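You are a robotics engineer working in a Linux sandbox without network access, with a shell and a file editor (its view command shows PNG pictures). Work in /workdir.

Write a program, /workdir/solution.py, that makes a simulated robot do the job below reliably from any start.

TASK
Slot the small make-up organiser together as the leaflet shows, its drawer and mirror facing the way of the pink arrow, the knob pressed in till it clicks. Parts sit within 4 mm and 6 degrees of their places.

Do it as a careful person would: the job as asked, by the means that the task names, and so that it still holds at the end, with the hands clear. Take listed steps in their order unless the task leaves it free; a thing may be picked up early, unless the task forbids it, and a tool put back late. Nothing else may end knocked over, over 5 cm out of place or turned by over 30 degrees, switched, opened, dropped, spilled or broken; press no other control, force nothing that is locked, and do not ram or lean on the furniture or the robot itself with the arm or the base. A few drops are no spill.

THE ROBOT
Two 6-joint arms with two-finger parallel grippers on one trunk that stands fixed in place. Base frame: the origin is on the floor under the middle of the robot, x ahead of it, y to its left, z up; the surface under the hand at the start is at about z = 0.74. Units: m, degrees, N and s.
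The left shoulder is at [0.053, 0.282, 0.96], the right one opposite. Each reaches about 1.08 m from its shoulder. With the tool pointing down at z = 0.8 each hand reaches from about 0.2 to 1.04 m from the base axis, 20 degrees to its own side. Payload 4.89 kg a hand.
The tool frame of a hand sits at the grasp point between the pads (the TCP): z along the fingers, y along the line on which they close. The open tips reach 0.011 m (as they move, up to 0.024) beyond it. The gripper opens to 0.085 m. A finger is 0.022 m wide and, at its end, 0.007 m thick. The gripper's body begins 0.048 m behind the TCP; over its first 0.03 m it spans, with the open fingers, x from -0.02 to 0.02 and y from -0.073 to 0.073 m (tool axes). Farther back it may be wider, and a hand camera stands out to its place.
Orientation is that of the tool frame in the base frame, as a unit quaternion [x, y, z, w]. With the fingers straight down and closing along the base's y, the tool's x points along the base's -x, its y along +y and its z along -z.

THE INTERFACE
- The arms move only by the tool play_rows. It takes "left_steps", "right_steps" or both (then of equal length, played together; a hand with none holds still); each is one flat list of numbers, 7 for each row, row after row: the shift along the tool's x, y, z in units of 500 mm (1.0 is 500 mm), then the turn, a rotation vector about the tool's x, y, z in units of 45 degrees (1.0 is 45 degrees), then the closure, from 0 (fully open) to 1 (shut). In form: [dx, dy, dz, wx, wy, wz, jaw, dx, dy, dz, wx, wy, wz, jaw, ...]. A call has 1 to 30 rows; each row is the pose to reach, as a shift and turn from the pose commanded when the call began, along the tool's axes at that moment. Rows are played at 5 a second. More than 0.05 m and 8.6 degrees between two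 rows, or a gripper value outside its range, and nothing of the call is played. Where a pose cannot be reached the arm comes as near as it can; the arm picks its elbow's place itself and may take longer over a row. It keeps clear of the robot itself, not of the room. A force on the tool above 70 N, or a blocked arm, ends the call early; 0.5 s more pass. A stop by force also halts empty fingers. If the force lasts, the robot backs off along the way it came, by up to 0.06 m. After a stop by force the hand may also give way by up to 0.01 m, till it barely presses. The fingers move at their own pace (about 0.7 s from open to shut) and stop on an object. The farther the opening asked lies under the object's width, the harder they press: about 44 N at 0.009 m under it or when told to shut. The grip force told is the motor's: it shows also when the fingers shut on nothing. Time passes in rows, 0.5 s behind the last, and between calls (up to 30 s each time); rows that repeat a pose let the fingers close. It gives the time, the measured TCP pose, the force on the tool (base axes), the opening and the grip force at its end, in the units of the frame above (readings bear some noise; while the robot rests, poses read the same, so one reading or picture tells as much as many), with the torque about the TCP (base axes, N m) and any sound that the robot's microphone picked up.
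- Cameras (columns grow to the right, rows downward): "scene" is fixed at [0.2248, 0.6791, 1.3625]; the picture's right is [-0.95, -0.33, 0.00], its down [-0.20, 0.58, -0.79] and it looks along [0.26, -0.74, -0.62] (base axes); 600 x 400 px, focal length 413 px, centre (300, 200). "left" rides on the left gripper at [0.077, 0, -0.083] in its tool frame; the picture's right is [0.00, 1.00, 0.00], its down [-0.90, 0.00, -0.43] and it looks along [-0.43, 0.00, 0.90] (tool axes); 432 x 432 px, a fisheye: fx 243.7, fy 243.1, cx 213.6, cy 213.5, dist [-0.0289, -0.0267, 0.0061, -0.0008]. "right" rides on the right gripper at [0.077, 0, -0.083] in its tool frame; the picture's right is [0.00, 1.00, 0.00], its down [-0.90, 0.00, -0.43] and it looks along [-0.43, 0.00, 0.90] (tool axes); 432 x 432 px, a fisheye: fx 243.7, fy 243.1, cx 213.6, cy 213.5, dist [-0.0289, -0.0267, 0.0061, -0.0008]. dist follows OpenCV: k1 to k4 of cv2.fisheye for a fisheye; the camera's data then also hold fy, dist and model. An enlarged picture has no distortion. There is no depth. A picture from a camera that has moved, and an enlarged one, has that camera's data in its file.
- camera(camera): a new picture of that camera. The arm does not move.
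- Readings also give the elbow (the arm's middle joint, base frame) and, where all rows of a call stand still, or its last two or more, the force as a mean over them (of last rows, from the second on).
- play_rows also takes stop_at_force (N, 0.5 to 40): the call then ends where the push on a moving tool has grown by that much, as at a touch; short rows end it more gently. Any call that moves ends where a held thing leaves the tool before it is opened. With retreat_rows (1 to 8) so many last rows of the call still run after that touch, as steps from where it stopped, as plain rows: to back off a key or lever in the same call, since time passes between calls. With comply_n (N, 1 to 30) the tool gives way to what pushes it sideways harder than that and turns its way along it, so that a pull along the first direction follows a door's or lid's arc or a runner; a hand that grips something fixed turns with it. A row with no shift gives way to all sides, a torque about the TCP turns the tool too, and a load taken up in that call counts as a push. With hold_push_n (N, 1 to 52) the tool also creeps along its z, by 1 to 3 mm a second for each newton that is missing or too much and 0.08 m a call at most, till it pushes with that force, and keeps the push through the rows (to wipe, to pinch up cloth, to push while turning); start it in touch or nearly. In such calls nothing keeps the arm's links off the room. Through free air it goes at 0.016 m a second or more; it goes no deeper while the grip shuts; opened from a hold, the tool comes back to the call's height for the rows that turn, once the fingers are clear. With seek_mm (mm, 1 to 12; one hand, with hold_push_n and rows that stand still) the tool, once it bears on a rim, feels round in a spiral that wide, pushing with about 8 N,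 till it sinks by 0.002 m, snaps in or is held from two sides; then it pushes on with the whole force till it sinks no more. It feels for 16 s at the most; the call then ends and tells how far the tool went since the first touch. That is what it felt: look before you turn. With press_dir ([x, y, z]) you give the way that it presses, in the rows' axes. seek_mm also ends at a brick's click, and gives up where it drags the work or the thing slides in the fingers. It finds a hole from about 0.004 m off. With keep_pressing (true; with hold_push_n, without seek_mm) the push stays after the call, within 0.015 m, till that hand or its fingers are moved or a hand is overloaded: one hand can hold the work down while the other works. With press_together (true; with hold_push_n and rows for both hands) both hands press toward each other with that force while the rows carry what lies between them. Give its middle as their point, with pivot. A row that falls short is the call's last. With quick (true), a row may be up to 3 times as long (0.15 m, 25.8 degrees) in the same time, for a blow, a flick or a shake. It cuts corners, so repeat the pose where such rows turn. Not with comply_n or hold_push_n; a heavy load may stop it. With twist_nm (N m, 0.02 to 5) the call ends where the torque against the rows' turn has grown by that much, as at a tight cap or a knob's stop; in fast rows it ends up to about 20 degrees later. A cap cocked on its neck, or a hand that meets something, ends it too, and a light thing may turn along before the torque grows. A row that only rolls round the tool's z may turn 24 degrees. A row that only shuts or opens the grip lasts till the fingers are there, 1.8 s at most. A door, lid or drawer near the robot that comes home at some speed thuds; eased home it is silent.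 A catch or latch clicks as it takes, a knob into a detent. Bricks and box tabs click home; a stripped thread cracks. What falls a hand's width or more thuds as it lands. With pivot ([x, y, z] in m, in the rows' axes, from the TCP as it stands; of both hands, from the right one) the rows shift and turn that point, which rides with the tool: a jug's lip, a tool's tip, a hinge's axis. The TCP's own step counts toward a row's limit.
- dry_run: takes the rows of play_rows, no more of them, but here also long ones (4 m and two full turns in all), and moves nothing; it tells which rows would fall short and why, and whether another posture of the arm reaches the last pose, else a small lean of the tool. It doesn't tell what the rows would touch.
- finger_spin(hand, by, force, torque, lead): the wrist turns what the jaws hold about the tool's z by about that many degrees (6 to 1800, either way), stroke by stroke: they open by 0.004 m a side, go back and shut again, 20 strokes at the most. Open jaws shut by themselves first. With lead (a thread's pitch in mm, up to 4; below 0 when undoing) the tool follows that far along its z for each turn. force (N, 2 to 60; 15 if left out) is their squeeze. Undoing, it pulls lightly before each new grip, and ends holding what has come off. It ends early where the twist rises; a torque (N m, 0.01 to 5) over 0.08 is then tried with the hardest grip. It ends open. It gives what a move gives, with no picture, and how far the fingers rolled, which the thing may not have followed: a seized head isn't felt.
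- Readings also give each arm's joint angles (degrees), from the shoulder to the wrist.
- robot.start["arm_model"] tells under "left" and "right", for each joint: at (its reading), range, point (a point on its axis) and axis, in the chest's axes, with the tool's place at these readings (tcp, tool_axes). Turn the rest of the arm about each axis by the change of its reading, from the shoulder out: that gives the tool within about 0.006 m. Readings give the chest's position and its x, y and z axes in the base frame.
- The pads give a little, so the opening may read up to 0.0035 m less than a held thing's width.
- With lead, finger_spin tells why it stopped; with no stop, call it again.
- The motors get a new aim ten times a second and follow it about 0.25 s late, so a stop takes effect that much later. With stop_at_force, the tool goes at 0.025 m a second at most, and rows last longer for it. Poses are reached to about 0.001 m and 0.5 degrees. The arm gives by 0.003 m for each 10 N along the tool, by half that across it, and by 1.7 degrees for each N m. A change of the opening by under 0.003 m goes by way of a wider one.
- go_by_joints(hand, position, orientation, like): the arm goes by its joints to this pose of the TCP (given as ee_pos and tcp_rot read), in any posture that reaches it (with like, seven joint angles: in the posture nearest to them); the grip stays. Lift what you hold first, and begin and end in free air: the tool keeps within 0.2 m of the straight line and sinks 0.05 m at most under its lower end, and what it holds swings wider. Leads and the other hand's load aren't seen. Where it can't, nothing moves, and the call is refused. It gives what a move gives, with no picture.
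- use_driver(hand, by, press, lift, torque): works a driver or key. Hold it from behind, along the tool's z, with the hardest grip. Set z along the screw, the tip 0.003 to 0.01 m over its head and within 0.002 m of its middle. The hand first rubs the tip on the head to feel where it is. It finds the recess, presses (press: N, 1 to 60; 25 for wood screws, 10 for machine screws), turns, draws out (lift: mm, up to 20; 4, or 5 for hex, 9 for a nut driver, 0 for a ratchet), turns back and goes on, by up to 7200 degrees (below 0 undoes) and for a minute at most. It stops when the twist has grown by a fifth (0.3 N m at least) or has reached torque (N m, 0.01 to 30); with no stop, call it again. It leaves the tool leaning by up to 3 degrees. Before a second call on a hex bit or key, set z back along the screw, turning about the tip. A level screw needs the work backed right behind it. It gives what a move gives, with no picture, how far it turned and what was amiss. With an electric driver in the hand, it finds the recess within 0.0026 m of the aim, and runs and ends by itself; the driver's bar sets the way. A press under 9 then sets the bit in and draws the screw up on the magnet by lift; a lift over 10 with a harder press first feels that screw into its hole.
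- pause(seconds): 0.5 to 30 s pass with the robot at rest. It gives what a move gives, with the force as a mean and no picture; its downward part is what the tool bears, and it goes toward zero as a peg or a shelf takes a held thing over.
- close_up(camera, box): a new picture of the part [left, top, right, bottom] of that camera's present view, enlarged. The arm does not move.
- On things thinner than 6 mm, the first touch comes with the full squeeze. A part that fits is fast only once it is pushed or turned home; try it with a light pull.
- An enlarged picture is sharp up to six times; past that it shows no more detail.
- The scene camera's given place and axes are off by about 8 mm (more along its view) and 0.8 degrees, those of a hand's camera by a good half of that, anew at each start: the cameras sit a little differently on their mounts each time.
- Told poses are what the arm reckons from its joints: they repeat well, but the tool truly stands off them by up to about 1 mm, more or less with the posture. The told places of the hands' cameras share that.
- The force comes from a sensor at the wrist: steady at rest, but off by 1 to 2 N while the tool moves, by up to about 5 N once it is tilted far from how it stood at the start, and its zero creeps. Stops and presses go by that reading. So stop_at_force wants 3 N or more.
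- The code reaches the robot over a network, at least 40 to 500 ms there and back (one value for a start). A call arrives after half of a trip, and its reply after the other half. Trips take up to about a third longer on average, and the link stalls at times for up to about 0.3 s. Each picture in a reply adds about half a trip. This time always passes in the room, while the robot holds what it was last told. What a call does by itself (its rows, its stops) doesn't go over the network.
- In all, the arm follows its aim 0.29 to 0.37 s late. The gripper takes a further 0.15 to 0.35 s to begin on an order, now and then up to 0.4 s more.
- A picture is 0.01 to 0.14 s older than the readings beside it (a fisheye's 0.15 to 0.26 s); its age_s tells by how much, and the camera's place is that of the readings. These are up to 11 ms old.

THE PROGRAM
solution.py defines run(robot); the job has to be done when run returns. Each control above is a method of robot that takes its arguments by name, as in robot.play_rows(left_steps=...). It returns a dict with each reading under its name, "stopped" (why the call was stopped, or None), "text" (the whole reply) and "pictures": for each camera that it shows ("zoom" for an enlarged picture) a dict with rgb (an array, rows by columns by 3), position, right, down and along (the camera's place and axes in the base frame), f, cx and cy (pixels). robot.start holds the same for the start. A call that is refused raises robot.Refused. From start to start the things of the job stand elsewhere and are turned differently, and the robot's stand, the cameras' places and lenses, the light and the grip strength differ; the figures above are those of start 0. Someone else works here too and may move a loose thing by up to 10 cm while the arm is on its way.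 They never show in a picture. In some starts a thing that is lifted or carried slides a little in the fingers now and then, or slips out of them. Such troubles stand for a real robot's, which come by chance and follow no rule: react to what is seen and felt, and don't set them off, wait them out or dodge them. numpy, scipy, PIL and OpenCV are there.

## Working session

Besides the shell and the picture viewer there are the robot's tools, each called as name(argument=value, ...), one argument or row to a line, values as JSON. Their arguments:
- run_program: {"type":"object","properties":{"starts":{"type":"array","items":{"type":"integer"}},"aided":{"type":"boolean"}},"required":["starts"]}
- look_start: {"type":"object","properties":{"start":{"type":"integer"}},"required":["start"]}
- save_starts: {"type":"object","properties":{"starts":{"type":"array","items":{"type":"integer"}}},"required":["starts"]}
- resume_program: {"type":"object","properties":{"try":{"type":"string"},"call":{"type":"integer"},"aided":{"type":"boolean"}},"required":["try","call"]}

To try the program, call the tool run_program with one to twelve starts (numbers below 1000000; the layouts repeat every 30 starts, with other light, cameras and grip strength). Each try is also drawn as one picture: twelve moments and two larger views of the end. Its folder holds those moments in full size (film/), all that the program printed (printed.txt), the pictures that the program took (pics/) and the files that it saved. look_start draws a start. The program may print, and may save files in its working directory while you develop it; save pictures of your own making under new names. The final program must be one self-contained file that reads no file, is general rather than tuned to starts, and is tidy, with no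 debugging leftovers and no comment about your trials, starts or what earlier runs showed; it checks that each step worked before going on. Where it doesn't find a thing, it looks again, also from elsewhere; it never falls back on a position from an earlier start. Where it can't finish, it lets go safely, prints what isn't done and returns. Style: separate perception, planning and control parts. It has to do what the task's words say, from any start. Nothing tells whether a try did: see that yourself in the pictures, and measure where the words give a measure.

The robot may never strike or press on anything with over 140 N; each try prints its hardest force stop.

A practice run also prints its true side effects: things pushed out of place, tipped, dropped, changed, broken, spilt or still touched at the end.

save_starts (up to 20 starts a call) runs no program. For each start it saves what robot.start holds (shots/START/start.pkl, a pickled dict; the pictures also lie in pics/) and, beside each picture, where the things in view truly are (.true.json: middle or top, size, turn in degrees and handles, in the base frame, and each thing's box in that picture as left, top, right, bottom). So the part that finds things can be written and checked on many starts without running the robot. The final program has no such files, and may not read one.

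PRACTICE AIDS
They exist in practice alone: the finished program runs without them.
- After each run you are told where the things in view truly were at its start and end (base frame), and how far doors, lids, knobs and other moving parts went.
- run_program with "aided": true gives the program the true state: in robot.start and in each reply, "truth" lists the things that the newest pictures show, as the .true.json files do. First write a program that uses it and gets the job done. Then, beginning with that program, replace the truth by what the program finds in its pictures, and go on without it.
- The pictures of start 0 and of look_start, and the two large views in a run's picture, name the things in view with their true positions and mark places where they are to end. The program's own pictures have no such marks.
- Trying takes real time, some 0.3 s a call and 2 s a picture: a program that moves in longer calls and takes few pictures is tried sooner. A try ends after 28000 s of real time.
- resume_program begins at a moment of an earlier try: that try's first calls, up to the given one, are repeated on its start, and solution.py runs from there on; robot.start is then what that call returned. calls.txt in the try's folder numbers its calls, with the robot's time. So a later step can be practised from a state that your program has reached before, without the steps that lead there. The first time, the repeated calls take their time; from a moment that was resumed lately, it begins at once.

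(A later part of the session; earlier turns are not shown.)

View /workdir/pics/m.png

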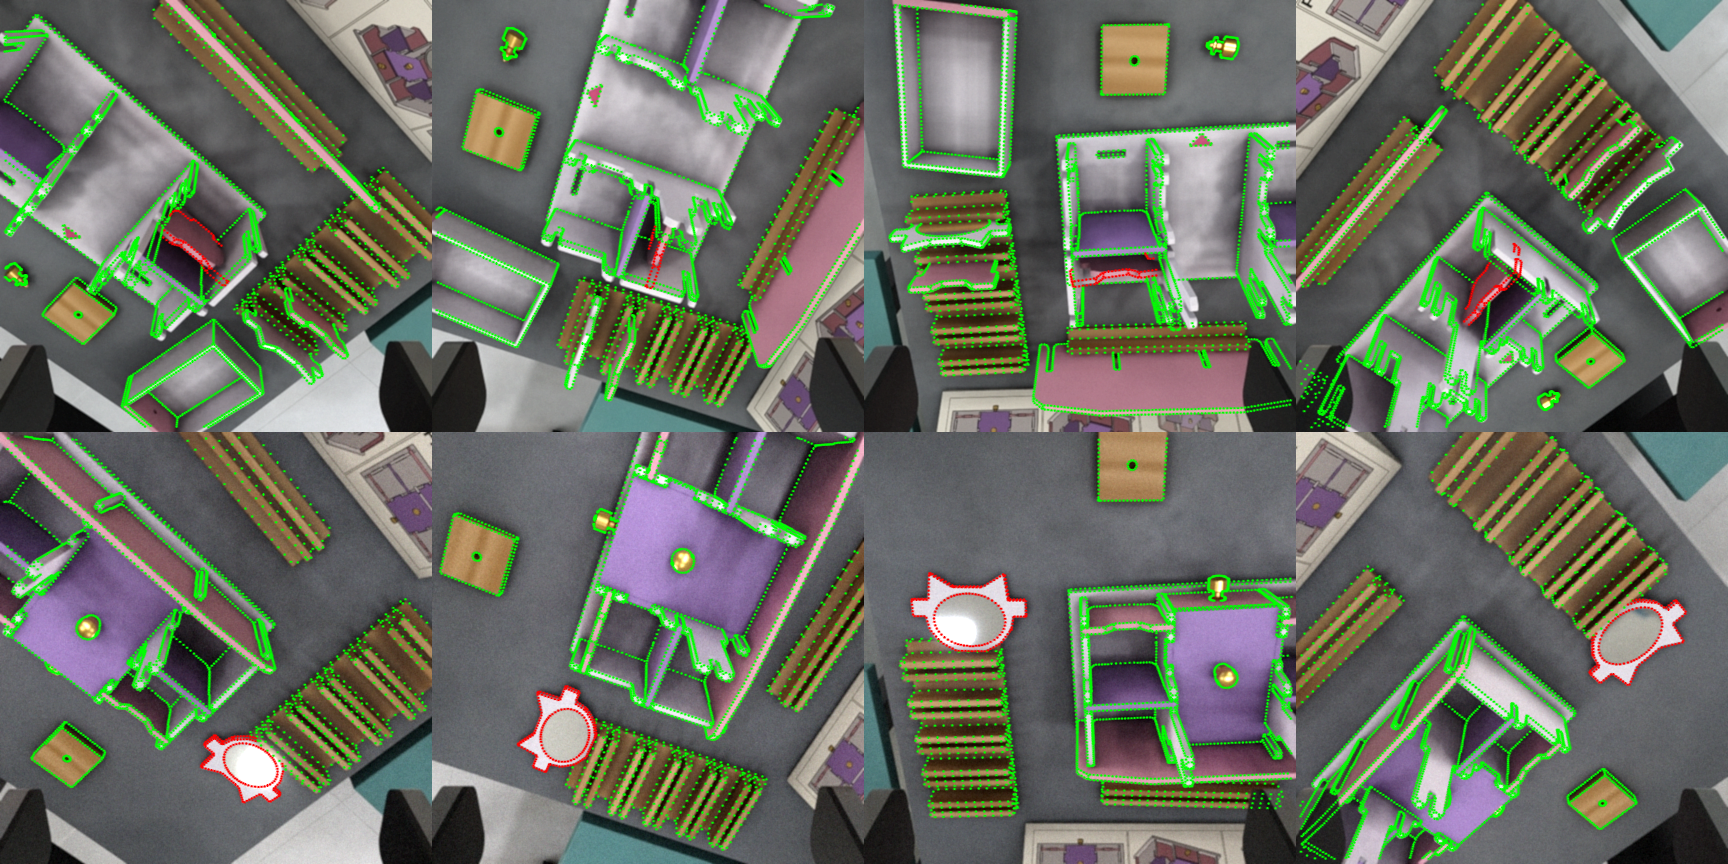

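```bash
cd /workdir && wc -l src/*.py && cat src/50_job.py
```

```text
   290 src/00_head.py
   106 src/10_parts.py
   116 src/15_scene.py
   311 src/20_vision.py
   113 src/25_search.py
    63 src/26_knob.py
    99 src/27_fallen.py
    17 src/28_calibrate.py
   231 src/30_plan.py
    85 src/32_regrasp.py
   209 src/40_control.py
   261 src/45_lookout.py
   360 src/50_job.py
    12 src/60_run.py
  2273 total


# =============================================================================
# The job: the leaflet's steps, each one checked and tried again if need be
# =============================================================================

ATTEMPTS = 8
SEATED = 2.5 * MM
KNOB_PUSHES = 16, 22, 28


class Job:
    def __init__(self, robot):
        self.scene = Scene()
        self.rig = Rig(robot, self.scene)
        self.lookout = Lookout(self.rig)
        self.pickings = []

    def over_goal(self, part, height):
        """The tool pose that holds a part at a distance from its goal, along the way in."""
        return way_in(self.scene, part, height, self.rig.holding(part).sign) @ inverse(part.local)

    # ----- taking and letting go

    def reaches_goal(self, hand, part, grasp, *earlier):
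        stops = [*earlier, *[way_in(self.scene, part, height, hand.sign) for height in (part.entry + HOVER / 2, 0)]]
        return self.rig.can_visit(hand, *[stop @ grasp.tool for stop in stops])

    def choose_grasp(self, part):
        """A hand and a grasp with which a part can be taken and set in its place, if there are any."""
        goal = self.scene.floor.world @ part.goal
        for hand in self.rig.nearest_first(part.world):
            self.rig.stand_by(self.rig.other(hand))
            for grasp in ranked_grasps(self.scene, part, part.grasps, [part.world, goal], hand.sign):
                if part is self.scene.knob and not ranked_steadyings(self.scene, goal @ grasp.tool, -hand.sign):
                    continue
                if self.reaches_goal(hand, part, grasp, shift(-3 * MM) @ part.world):
                    return hand, grasp
        return None

    def choose_picking(self, part):
        """A hand and a grasp with which a part can be picked up at all, unlike those tried before if possible."""
        for sign, grasp in ranked_pickings(self.scene, part, self.pickings)[:60]:
            hand, tool = self.rig.left if sign > 0 else self.rig.right, part.world @ grasp.tool
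            self.rig.park(self.rig.other(hand))
            if self.rig.can_visit(hand, backed_off(tool, STAND_OFF), tool):
                print("picking", hand.side, round(grasp.width * 1e3), fmt(tool @ DOWN), grasp.tool[:3, 2:].T * [[1], [1e3]])  #D
                self.pickings.append(tool)
                return hand, grasp
        raise Trouble(f"the {part.name} cannot be got at")

    def take(self, hand, part, grasp):
        self.rig.travel(hand, backed_off(part.world @ grasp.tool, STAND_OFF))
        self.lookout.before_grasp(hand, part)
        tool = part.world @ grasp.tool
        hand.move(backed_off(tool, STAND_OFF - 0.01), opening=grasp.width + PLAY, rest=3)
        if not hand.feel(tool) and gap(hand.tool.world, tool)[0] > 2 * MM:
            self.lookout.lose(part.parent or part)
        self.lookout.confirm(hand, part)
        hand.grip(0)
        print("grip", hand.side, grasp.flaw, hand.opening, hand.force, tw(tool, hand.tool.world))  #D
        if not hand.grips(grasp.width):
            hand.grip(grasp.width + PLAY)
            self.lookout.lose(part.parent or part)
        hand.hold(part, grasp)
        hand.move(backed_off(hand.aim, 0.04), step=0.01, rest=0)

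    def let_go(self, hand, parent=None, play=10 * MM):
        hand.grip(hand.opening + play)
        if hand.load:
            hand.load.attach(parent)
        hand.load = None

    def leave(self, hand):
        hand.move(hand.aim @ shift(z=-0.035), step=0.012, rest=0)
        self.rig.rise(hand)

    def set_down(self, hand, tool):
        self.rig.travel(hand, shift(z=HOVER / 2) @ tool)
        hand.feel(tool, step=2 * MM)
        self.let_go(hand, play=5 * MM)
        hand.move(rest=8)
        self.leave(hand)

    def put_away(self, hand):
        """Set a hand's load on a free spot of the table, or failing that on whatever lies under it."""
        points = hand.load.points()
        foot = np.r_[points.mean(0)[:2], points[:, 2].min()]
        tools = (pose(spot - foot) @ hand.aim for spot in free_spots(self.scene, hand.load))
        for tool in itertools.islice((each for each in tools if self.rig.can_visit(hand, each)), 1):
            with contextlib.suppress(Trouble):
                self.set_down(hand, tool)
        if hand.load:
            with contextlib.suppress(Trouble):
                hand.feel(shift(z=TABLE_Z - hand.load.points()[:, 2].min()) @ hand.aim)
            self.let_go(hand)
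            self.leave(hand)

    # ----- passing a part from hand to hand

    def offer(self, giver, taker):
        """Hold a load out where the other hand can take it; gives the grasp for that hand."""
        held = giver.grasp._replace(tool=inverse(giver.load.local))
        self.rig.park(taker)
        for grasp, frame in itertools.islice(handovers(self.scene, giver.load, held, giver.sign), 40):
            tool = frame @ grasp.tool
            before = tool @ shift(z=-STAND_OFF)
            if (self.rig.go_to_any(giver, [frame @ held.tool])
                    and taker.reaches(self.rig.crossing(taker, before)[1], before, tool)):
                return grasp
        raise Trouble(f"the {giver.load.name} cannot be passed on")

    def hand_over(self, giver):
        part, taker = giver.load, self.rig.other(giver)
        grasp = self.offer(giver, taker)
        frame = part.world  #D
        print("handover", giver.side, round(grasp.width * 1e3), fmt(frame @ inverse(part.local) @ DOWN), fmt(frame @ grasp.tool @ DOWN), grasp.tool[:3, 2:].T * [[1], [1e3]])  #D
        self.rig.travel(taker, part.world @ grasp.tool @ shift(z=-STAND_OFF))
        self.lookout.measure_load(giver)
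        if not room_between(giver.grasp._replace(tool=inverse(part.local)), grasp):
            raise Trouble(f"the {part.name} has slid in the fingers")
        tool = part.world @ grasp.tool
        taker.move(tool @ shift(z=0.02 - STAND_OFF), opening=grasp.width + PLAY, rest=3)
        if taker.feel(tool):
            taker.grip(0)
        print("taken", taker.opening, taker.force, tw(tool, taker.tool.world))  #D
        leaver = giver if taker.asked_opening == 0 and taker.grips(grasp.width) else taker
        self.let_go(leaver)
        if leaver is giver:
            taker.hold(part, grasp)
        leaver.move(leaver.aim @ shift(z=-STAND_OFF), step=0.012, rest=0)
        self.rig.stand_by(leaver)

    def hold_upright(self, part):
        """Pass a part on until a hand has it the way it goes in; gives that hand."""
        for _ in range(ATTEMPTS):
            hand = self.rig.holding(part)
            self.rig.rise(hand)
            self.rig.stand_by(self.rig.other(hand))
            if (ranked_placing_grasps(self.scene, part, [hand.grasp], hand.sign)
                    and self.reaches_goal(hand, part, hand.grasp)):
                return hand
            self.hand_over(hand)
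        raise Trouble(f"the {part.name} cannot be held upright")

    # ----- the parts that go in from above

    def slot_in(self, part):
        hand = self.hold_upright(part)
        self.rig.cross_over(hand, self.over_goal(part, part.entry + HOVER))
        hand.feel(self.over_goal(part, part.entry + HOVER))
        self.lookout.measure(hand)
        for _ in range(ATTEMPTS):
            height, aligned = self.height(part), self.in_line(part, 2.5)
            start = height + 5 * MM if aligned else max(height, part.entry + HOVER / 2)
            hand.move(shift(z=start - height + 2 * MM) @ hand.aim, self.over_goal(part, start), step=6 * MM)
            if aligned:
                self.lower(hand, part)
            self.lookout.measure(hand)
            if aligned and self.in_line(part, 4.5) and self.height(part) < SEATED:
                self.let_go(hand, self.scene.floor)
                self.scene.seat(part)
                return self.leave(hand)
        raise Trouble(f"the {part.name} does not go in")

    def lower(self, hand, part):
        """Feel a part down its way in. A panel is rubbed off the rims that catch it; a wide part steps aside."""
        axes, aside = self.scene.floor.world[:3, :3], np.zeros(3)
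        for tries_left in (3, 2, 1, 0):
            heights = np.arange(self.height(part), -7 * MM, -3 * MM)
            hand.feel(*[pose(aside) @ self.over_goal(part, each) for each in heights])
            print("down", tw(self.scene.floor.world @ part.goal, part.world), "as was asked" in hand.heard, hand.force)  #D
            if self.height(part) < SEATED or not tries_left:
                return
            if part in (self.scene.drawer, self.scene.cover):
                aside -= axes @ np.clip(2 * hand.lift_off() @ axes, -1, 1) * MM
            else:
                hand.rub()
                print("rubbed", tw(self.scene.floor.world @ part.goal, part.world))  #D

    def height(self, part):
        """How high a held part is over its goal."""
        return max(0.0, part.world[2, 3] - (self.scene.floor.world @ part.goal)[2, 3])

    def in_line(self, part, tolerance):
        """Whether a held part is on its way in, within so many millimetres and degrees."""
        distance, angle = gap(self.over_goal(part, self.height(part)) @ part.local, part.world)
        return max(distance / MM, angle) < tolerance

    # ----- the knob

    def choose_tipping(self):
        """A hand, a grasp and a last tool pose that lay the knob on its side in the open."""
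        scene = self.scene
        for hand in self.rig.nearest_first(scene.knob.world):
            self.rig.stand_by(self.rig.other(hand))
            grasps = (grasp for grasp in ranked_tipping_grasps(scene, hand.sign)
                      if self.rig.can_visit(hand, shift(-3 * MM) @ scene.knob.world @ grasp.tool))
            for grasp, spot in itertools.product(itertools.islice(grasps, 1), free_spots(scene, scene.knob)):
                for tool in ranked_layings(scene, grasp, spot, hand.sign):
                    later = tool @ shift(z=-0.045), retaking(scene, tool @ inverse(grasp.tool))
                    if self.rig.can_visit(hand, tool, *later):
                        return hand, grasp, tool
        raise Trouble("the knob cannot be got at")

    def lay_knob_down(self):
        """See to it that the knob lies on its side; gives the hand and the grasp that can then take it."""
        knob = self.scene.knob
        holder = self.rig.holding(knob)
        if holder:
            self.put_away(holder)
        for _ in range(ATTEMPTS):
            self.lookout.find_knob()
            lying = abs(knob.world[2, 2]) < 0.25 and knob.world[2, 3] < TABLE_Z + 12 * MM
            choice = lying and self.choose_grasp(knob)
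            if choice:
                return choice
            hand, grasp, tool = self.choose_tipping()
            print("lay", hand.side, fmt(knob.world @ grasp.tool @ DOWN), "->", fmt(tool @ DOWN), fmt(tool @ inverse(grasp.tool)))  #D
            self.take(hand, knob, grasp)
            self.set_down(hand, tool)
        raise Trouble("the knob does not stay on its side")

    def steady(self, hand, pressing):
        """Hold the organiser by its back."""
        back = self.scene.back
        grasps = ranked_steadyings(self.scene, pressing, hand.sign)
        grasp = next((each for each in grasps if self.rig.can_visit(hand, back.world @ each.tool)), None)
        if grasp is None:
            raise Trouble("the back is out of reach")
        self.rig.travel(hand, shift(z=0.07) @ back.world @ grasp.tool)
        self.lookout.track(hand, self.scene.floor)
        hand.move(shift(z=0.06) @ back.world @ grasp.tool, opening=grasp.width + PLAY, rest=3)
        if not hand.feel(back.world @ grasp.tool):
            self.lookout.lose(self.scene.floor)
        hand.grip(0)
        print("steady", grasp.flaw, hand.opening, hand.force, arms_apart(hand.aim, pressing, hand.sign))  #D
        if not hand.grips(grasp.width):
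            self.lookout.lose(self.scene.floor)

    def press_in(self, knob):
        hand = self.rig.holding(knob)
        other, start = self.rig.other(hand), knob.entry + HOVER / 2
        self.rig.stand_by(other)
        self.rig.cross_over(hand, self.over_goal(knob, start))
        self.lookout.measure(hand)
        self.steady(other, self.over_goal(knob, 0))
        self.rig.travel(hand, self.over_goal(knob, start))
        for force in KNOB_PUSHES:
            self.lookout.measure_hole(hand)
            hand.move(self.over_goal(knob, knob.entry + MM), step=4 * MM)
            if hand.press(-knob.world[:3, 2], force):
                break
            hand.move(pose(knob.world[:3, 2] * start) @ hand.aim, step=4 * MM)
        else:
            raise Trouble("the knob does not click")
        for each in (hand, other):
            self.let_go(each, self.scene.drawer)
        self.scene.drawer.local, knob.local = DRAWER_SHUT, KNOB_SEAT
        for each in (other, hand):
            self.leave(each)

    def choose_push(self):
        """A hand, and a pose before the knob from which its shut fingers can push the drawer home."""
        knob = self.scene.knob
        for hand in self.rig.nearest_first(knob.world):
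            self.rig.stand_by(self.rig.other(hand))
            for push in ranked_grasps(self.scene, knob, DRAWER_PUSHES, [knob.world], hand.sign):
                if self.rig.can_visit(hand, knob.world @ push.tool):
                    return hand, push.tool
        raise Trouble("the drawer is out of reach")

    def shut_drawer(self):
        """Look whether the drawer is still home, and push it there if it is not."""
        scene, knob = self.scene, self.scene.knob
        self.locate(scene.drawer)
        for _ in range(3):
            hand, push = self.choose_push()
            self.rig.travel(hand, shift(z=STAND_OFF) @ knob.world @ push)
            self.lookout.track(hand, scene.floor)
            self.lookout.measure_drawer(hand)
            if scene.drawer.local[1, 3] > DRAWER_SHUT[1, 3] - 2 * MM:
                return
            hand.grip(0)
            if hand.feel(knob.world @ push):
                hand.feel(scene.floor.world @ DRAWER_SHUT @ KNOB_SEAT @ shift(z=-5 * MM) @ push, step=2 * MM)
                hand.move(knob.world @ push)
        raise Trouble("the drawer does not shut")

    # ----- the order of things

    def locate(self, part):
        """Search for the floor and for a part, if sight of them has been lost."""
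        scene, root = self.scene, part.parent or part
        if scene.floor in scene.unseen:
            self.lookout.find(scene.floor, sorted(self.rig.hands, key=lambda hand: hand.load is part), moved=True)
        if root not in scene.unseen or part is scene.knob:
            return
        if part.fallen is None:
            return self.lookout.find(root, self.rig.nearest_first(root.world), moved=True)
        self.lookout.find_fallen(part)
        if np.less(gap(part.world, scene.floor.world @ part.goal), (2 * MM, 1.5)).all():
            scene.seat(part)

    def add(self, part):
        is_knob = part is self.scene.knob
        self.locate(part)
        if part.parent is self.scene.floor:
            return
        if not self.rig.holding(part):
            choice = self.lay_knob_down() if is_knob else part.world[2, 2] > 0.99 and self.choose_grasp(part)
            hand, grasp = choice or self.choose_picking(part)
            self.take(hand, part, grasp)
        (self.press_in if is_knob else self.slot_in)(part)

    def back_off(self):
        """Free the hands that carry nothing, and lift both clear."""
        for hand in self.rig.hands:
            if hand.load:
                with contextlib.suppress(Trouble):
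                    hand.grip(0)
            if hand.has_dropped():
                self.scene.mark_fallen(hand.load)
                hand.load = None
            if not hand.load and hand.asked_opening == 0:
                self.let_go(hand)
        for hand in sorted(self.rig.hands, key=lambda each: -each.aim[2, 3]):
            self.rig.lift_clear(hand)

    def attempt(self, step, *arguments):
        """Carry out a step, starting it afresh after any trouble."""
        for tries_left in reversed(range(ATTEMPTS)):
            try:
                return step(*arguments)
            except Trouble as trouble:
                if not tries_left:
                    raise
                print(f"Trying again: {trouble}.")
            with contextlib.suppress(Trouble):
                self.back_off()

    def assemble(self):
        self.attempt(self.lookout.survey)
        checkpoint(self, "survey")  #D
        self.attempt(self.lay_knob_down)
        for part in self.scene.parts:
            checkpoint(self, "next: " + part.name)  #D
            self.attempt(self.add, part)
        checkpoint(self, "next: shut")  #D
        self.attempt(self.shut_drawer)

    def withdraw(self):
        """Set down whatever is still held, and take both hands away from the work."""
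        with contextlib.suppress(Trouble):
            self.back_off()
        for hand in sorted(self.rig.hands, key=lambda each: each.load is not None):
            with contextlib.suppress(Trouble):
                if hand.load:
                    self.put_away(hand)
                self.rig.stand_by(hand)
```

```bash
cd /workdir && cat src/45_lookout.py src/60_run.py
```

```text
# =============================================================================
# Control: taking the cameras to where they see the things
# =============================================================================

WORK_AREA = (0.2, -0.42), (0.78, 0.45)
OUTLOOKS = (0.09, 0.2), (0.0, 0.16), (0.18, 0.28)
NEARBY = 0.13, 45
GOOD_FIT = 0.55


class Lookout:
    """Keeps the scene up to date."""

    def __init__(self, rig):
        self.rig, self.scene = rig, rig.scene
        self.depth_doubt = 5

    def screens(self):
        return self.scene.others() + [hand.tool for hand in self.rig.hands]

    def _fit(self, view, root, room):
        return fit_on_table(view, self.scene.group(root), root, self.screens(), room, self.depth_doubt)

    def lose(self, root):
        self.scene.unseen.update(self.scene.group(root))
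        raise Trouble(f"the {root.name} is not where it was")

    def outlooks(self, hands):
        """Wide views of the table from one place after another, each with the hand that took it."""
        middle = np.array([0.46, 0.0]) if self.depth_doubt else self.scene.floor.world[:2, 3]
        for (ahead, aside), hand in itertools.product(OUTLOOKS, hands):
            target, other = tool_pose((*middle + (ahead, hand.sign * aside), 1.1), 0, 12 * Y), self.rig.other(hand)
            if np.linalg.norm((other.aim - target)[:2, 3]) < 0.3:
                self.rig.go_to_any(other, [shift(y=0.42 * other.sign) @ target])
            if self.rig.go_to_any(hand, [target]):
                view = hand.picture()
                hand.grey = table_colour(view) if hand.grey is None else hand.grey
                yield hand, view

    def find(self, root, hands, moved=False):
        """Search the table for a group of things; one that has only been moved is likelier near its old place."""
        items, before = self.scene.group(root), root.local
        self.scene.unseen.update(items)
        for hand, view in self.outlooks(hands):
            search, finds = ColourSearch(view, hand.grey, root, items, self.scene.others()), []
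            places = search.places(shift(*(view.camera.world - before)[:2, 3]) @ before, *WORK_AREA)
            if moved:
                places += search.places(before, before[:2, 3] - NEARBY[0], before[:2, 3] + NEARBY[0], NEARBY[1], 2)
            for score, root.local in places:
                nearby = moved and np.less(gap(before, root.local), NEARBY).all()
                finds.append((score + self._fit(view, root, 8) + 0.15 * nearby, score, root.local))
            _, score, root.local = max(finds, key=lambda found: found[0])
            agreement = self._fit(hand.close_up(self.scene.corners(root)), root, 10)
            print("search", hand.side, root.name, round(score, 2), round(agreement, 2), fmt(root.world), [round(f[0], 2) for f in finds])  #D
            if score > 0.3 and agreement > GOOD_FIT:
                self.scene.unseen.difference_update(items)
                return
            root.local = before
        raise Trouble(f"the {root.name} is nowhere to be seen")

    def track(self, hand, root):
        """Look again at a group on the table."""
        before = root.local
        view = hand.close_up(self.scene.corners(root), 15)
        agreement = self._fit(view, root, 15)
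        print("track", root.name, round(agreement, 2), tw(before, root.local)[[0, 1, 5]])  #D
        if agreement < GOOD_FIT:
            root.local = before
            self.lose(root)
        return view

    def calibrate(self, hand):
        """Find how the camera sits on the hand by viewing the floor with the wrist turned three ways."""
        floor, sightings = self.scene.floor, []
        self.rig.stand_by(self.rig.other(hand))
        for yaw in (70, -10, -90):
            self.rig.go_to_any(hand, [viewpoint(hand.mount, floor.world[:3, 3], 0.3, yaw * hand.sign, 0, slant)
                                      for slant in (15, 5)])
            view = hand.close_up(floor.corners(), 14)
            sweep([view], [floor], view.camera, slack(25, 25), [hand.tool], 4 * MM)
            Fit([view], [floor], {view.camera: slack(10, 10, 20, 0.1, 0.1, 0.5)}, [hand.tool], (10, 6, 3))
            fit = Fit([view], [floor], {view.camera: slack(10, 10, 20, 1, 1, 1)}, [hand.tool])
            print("  cal", round(fit.agreement(), 2))  #D
            if fit.agreement() < GOOD_FIT:
                return False
            sightings.append((hand.tool.world, inverse(view.camera.world) @ floor.world))
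        mount, found, miss = solve_mount(hand.mount, floor.world, sightings)
        if miss < 8:
            hand.mount, floor.local = mount, found
        return miss < 8

    def survey(self):
        """Calibrate both cameras and find everything but the knob."""
        scene, (left, right) = self.scene, self.rig.hands
        for hand in sorted(self.rig.hands, key=lambda each: each.sign * each.aim[1, 3]):
            self.rig.travel(hand, tool_pose((0.55, hand.sign * 0.2, 1.1), 0, 12 * Y))
        self.find(scene.floor, (right, left))
        for hands in ((right, left), (left, right)):
            for _ in range(3):
                if self.calibrate(hands[0]):
                    break
                self.find(scene.floor, hands)
            else:
                raise Trouble("the cameras could not be calibrated")
        self.depth_doubt = 0
        for root in (scene.racks[0], scene.cover):
            self.find(root, (left, right))
        for root in (*scene.racks[1:], scene.drawer, scene.holder):
            self.find(root, (right, left))
        self.find_leaflet()

    def find_leaflet(self):
        """Find the leaflet's stand behind the long rack. If its outline is unclear, reckon with it close behind."""
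        leaflet, rack_place = self.scene.leaflet, pose(self.scene.racks[2].world[:3, 3])
        views = [view for _, view in itertools.islice(self.outlooks(self.rig.hands), 2)]
        leaflet.local = shift(0.1) @ rack_place
        sweep(views, [leaflet], leaflet, slack(70, 130, about_z=12), self.screens(), 6 * MM)
        if Fit(views, [leaflet], {leaflet: slack(3, 3, about_z=1)}, self.screens(), (4, 3)).clearness() < 0.35:
            leaflet.local = shift(0.045) @ rack_place
        print("leaflet", fmt(leaflet.world))  #D

    def inspect_knob(self):
        """View the knob from two sides to learn how it lies; False if it is not there."""
        knob, views, used = self.scene.knob, [], []
        hand, other = self.rig.nearest_first(knob.world)
        self.rig.stand_by(other)
        for tool in knob_viewpoints(self.scene, hand.mount, hand.sign):
            if len(used) < 2 and all(55 < gap(tool, each)[1] for each in used) and self.rig.go_to_any(hand, [tool]):
                used.append(tool)
                views.append(hand.close_up(knob.corners(), 25))
        found = bool(views) and fit_knob(views, hand.grey, self.scene, self.screens()) > GOOD_FIT
        (self.scene.unseen.discard if found else self.scene.unseen.add)(knob)
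        return found

    def find_knob(self):
        knob = self.scene.knob
        if knob not in self.scene.unseen and self.inspect_knob():
            return
        for hand, view in self.outlooks(self.rig.hands[::-1]):
            for knob.local in gold_specks(view, hand.grey, self.scene)[:2]:
                if self.inspect_knob():
                    return
        raise Trouble("the knob is nowhere to be seen")

    def find_fallen(self, part):
        """View the spot where a part fell from all round, and then the spots about it."""
        middle = apply(part.fallen, part.shape.corners).mean(0)
        for offset in [(0, 0), *ellipse(0, 0, 0.15, 0.2, 4)]:
            spot = np.r_[np.clip(middle[:2] + offset, (0.3, -0.4), (0.62, 0.4)), TABLE_Z + 0.03]
            hand, other = self.rig.nearest_first(pose(spot))
            self.rig.stand_by(other)
            rim = spot + np.pad(ellipse(0, 0, 0.16, 0.16), ((0, 0), (0, 1)))
            views = [hand.close_up(rim) for yaw in (-135, -67, 0, 67, 135)
                     if self.rig.go_to_any(hand, [viewpoint(hand.mount, spot, 0.42, yaw, 0, 25)])]
            if len(views) > 1:
                self.track_knocked(views[len(views) // 2], spot)
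                if fit_fallen(views, hand.grey, self.scene, part, spot):
                    return self.scene.unseen.difference_update(self.scene.group(part))
            part.local = part.fallen
        raise Trouble(f"the {part.name} is nowhere to be seen")

    def track_knocked(self, view, spot):
        """Look again at the things near a spot, which a fall may have shifted."""
        for thing in self.scene.others():
            if thing.parent is None and np.linalg.norm(thing.world[:2, 3] - spot[:2]) < 0.2:
                before = thing.local
                if self._fit(view, thing, 15) < GOOD_FIT:
                    thing.local = before
                print("knocked", thing.name, tw(before, thing.local)[[0, 1, 5]])  #D

    def track_knob(self, hand):
        knob = self.scene.knob
        view, stand = hand.close_up(knob.corners(), 25), Node(pose(knob.world[:3, 3]))
        before = knob.local  #D
        knob.attach(stand)
        fit = Fit([view], [knob], {stand: slack(2, 2)}, self.screens())
        knob.attach(None)
        print("knob track", round(fit.clearness(), 2), tw(before, knob.local))  #D
        if fit.clearness() < 0.35:
            self.lose(knob)

    def track_in_rack(self, hand, part):
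        fit = Fit([self.track(hand, part.parent)], [part], {part: slack(2, 0.5, 0, 1, 0, 0.5)}, self.screens())
        print("in rack", round(fit.agreement(), 2), round(fit.clearness(), 2))  #D
        if fit.clearness() < 0.5:
            self.scene.mark_fallen(part)
            raise Trouble(f"the {part.name} is not in its rack")

    def confirm(self, hand, part):
        """Make sure that a part has not been moved away while a hand came nearer."""
        root = part.parent or part
        view = hand.close_up(self.scene.corners(root), 15)
        fit = Fit([view], self.scene.group(root), {view.camera: slack(0.5, 0.5, 0.5)}, self.screens(), (2, 1.2))
        print("between", round(fit.agreement(), 2), round(fit.clearness(), 2), round(fit.evidence(0.4)))  #D
        if fit.agreement() < 0.4 and fit.evidence(0.4) < -2:
            self.lose(root)

    def before_grasp(self, hand, part):
        """Refine the place of a part under a hand."""
        if part is self.scene.knob:
            self.track_knob(hand)
        elif part.fallen is not None:
            self.confirm(hand, part)
        elif part.parent:
            self.track_in_rack(hand, part)
        else:
            self.track(hand, part)

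    def measure_load(self, hand):
        """Refine how a part sits in a hand that offers it to the other one."""
        part, held = hand.load, self.scene.group(hand.load)
        views = [each.close_up(self.scene.corners(part), 25) for each in (self.rig.other(hand), hand)]
        hold = Node(shift(z=0.012), hand.tool)
        before = part.local  #D
        part.attach(hold)
        search = functools.partial(sweep, views, held, hold, slack(15, 0, 25, about_y=20), self.screens())
        fit = best_fit(views, held, {hold: slack(3, 1, 3, 1, 3, 1), views[0].camera: slack(1, 1, 1)},
                       self.screens(), search)
        part.attach(hand.tool)
        print("load", [round(fit.agreement(view), 2) for view in views], tw(before, part.local), (fit.state[6:9]))  #D

    def measure(self, hand):
        """Refine the places of the organiser and of the part that a hand holds over it."""
        scene, part, other = self.scene, hand.load, self.rig.other(hand)
        seat = apply(scene.floor.world, part.goal[:3, 3] + box_corners((-0.07, -0.06, 0), (0.07, 0.06, 0)))
        own = hand.close_up(np.vstack([seat, part.corners()[::2]]))
        side, detail = other.close_up(scene.corners(scene.floor)), other.close_up(scene.corners(part), 14)
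        detail.camera, hold = side.camera, Node(shift(z=0.012), hand.tool)
        before = scene.floor.local
        before_part = part.local  #D
        part.attach(hold)
        agreement = fit_over_floor(own, side, detail, scene, hold, self.screens())
        part.attach(hand.tool)
        print("measure floor", tw(before, scene.floor.world)[[0, 1, 2, 5]], "part", tw(before_part, part.local), "miss", tw(scene.floor.world @ part.goal, part.world), [round(tw(w.goal, w.local)[3]) for w in scene.walls if w.parent is scene.floor])  #D
        if agreement < GOOD_FIT:
            scene.floor.local = before
            self.lose(scene.floor)

    def measure_drawer(self, hand):
        """Refine the places of the organiser and its drawer from a hand before them; gives that view."""
        scene, floor, drawer, screens = self.scene, self.scene.floor, self.scene.drawer, self.screens()
        view = hand.close_up(np.vstack([scene.drawer_front.corners(), scene.knob.corners()]), 20)
        before = floor.local  #D
        searches = [functools.partial(sweep, [view], scene.group(node), node, room, screens)
                    for node, room in ((floor, slack(5, 5, about_z=2.5)), (drawer, slack(y=25)))]
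        free = {floor: slack(2, 2, 0.5, 0, 0, 1), drawer: slack(0.5, 1.5, 0, 0, 0, 0.3)}
        fit = (  #D
        best_fit([view], scene.group(floor), free, screens, *searches)
        )  #D
        print("drawer", round(fit.agreement(), 2), "floor", tw(before, floor.world), "drawer", tw(DRAWER_SHUT, drawer.local))  #D
        return view

    def measure_hole(self, hand):
        """Refine the places of the drawer's hole and of the knob that a hand holds before it."""
        knob = self.scene.knob
        held = knob.local  #D
        Fit([self.measure_drawer(hand)], [knob], {knob: slack(2, 0.3, 0.5, 0.1, 0.5)}, self.screens())
        knob.goal = self.scene.drawer.local @ KNOB_SEAT
        print("hole: knob", tw(held, knob.local), "miss", tw(self.scene.floor.world @ knob.goal, knob.world))  #D


def run(robot):
    job = Job(robot)
    try:
        job.assemble()
    except (Trouble, robot.Refused) as trouble:
        print(f"Giving up: {trouble}.")
    finally:
        job.withdraw()
    missing = [part.name for part in job.scene.parts if not part.rides_on(job.scene.floor)]
    print(f"Not done: {', '.join(missing)}." if missing else "The organiser is assembled.")
```

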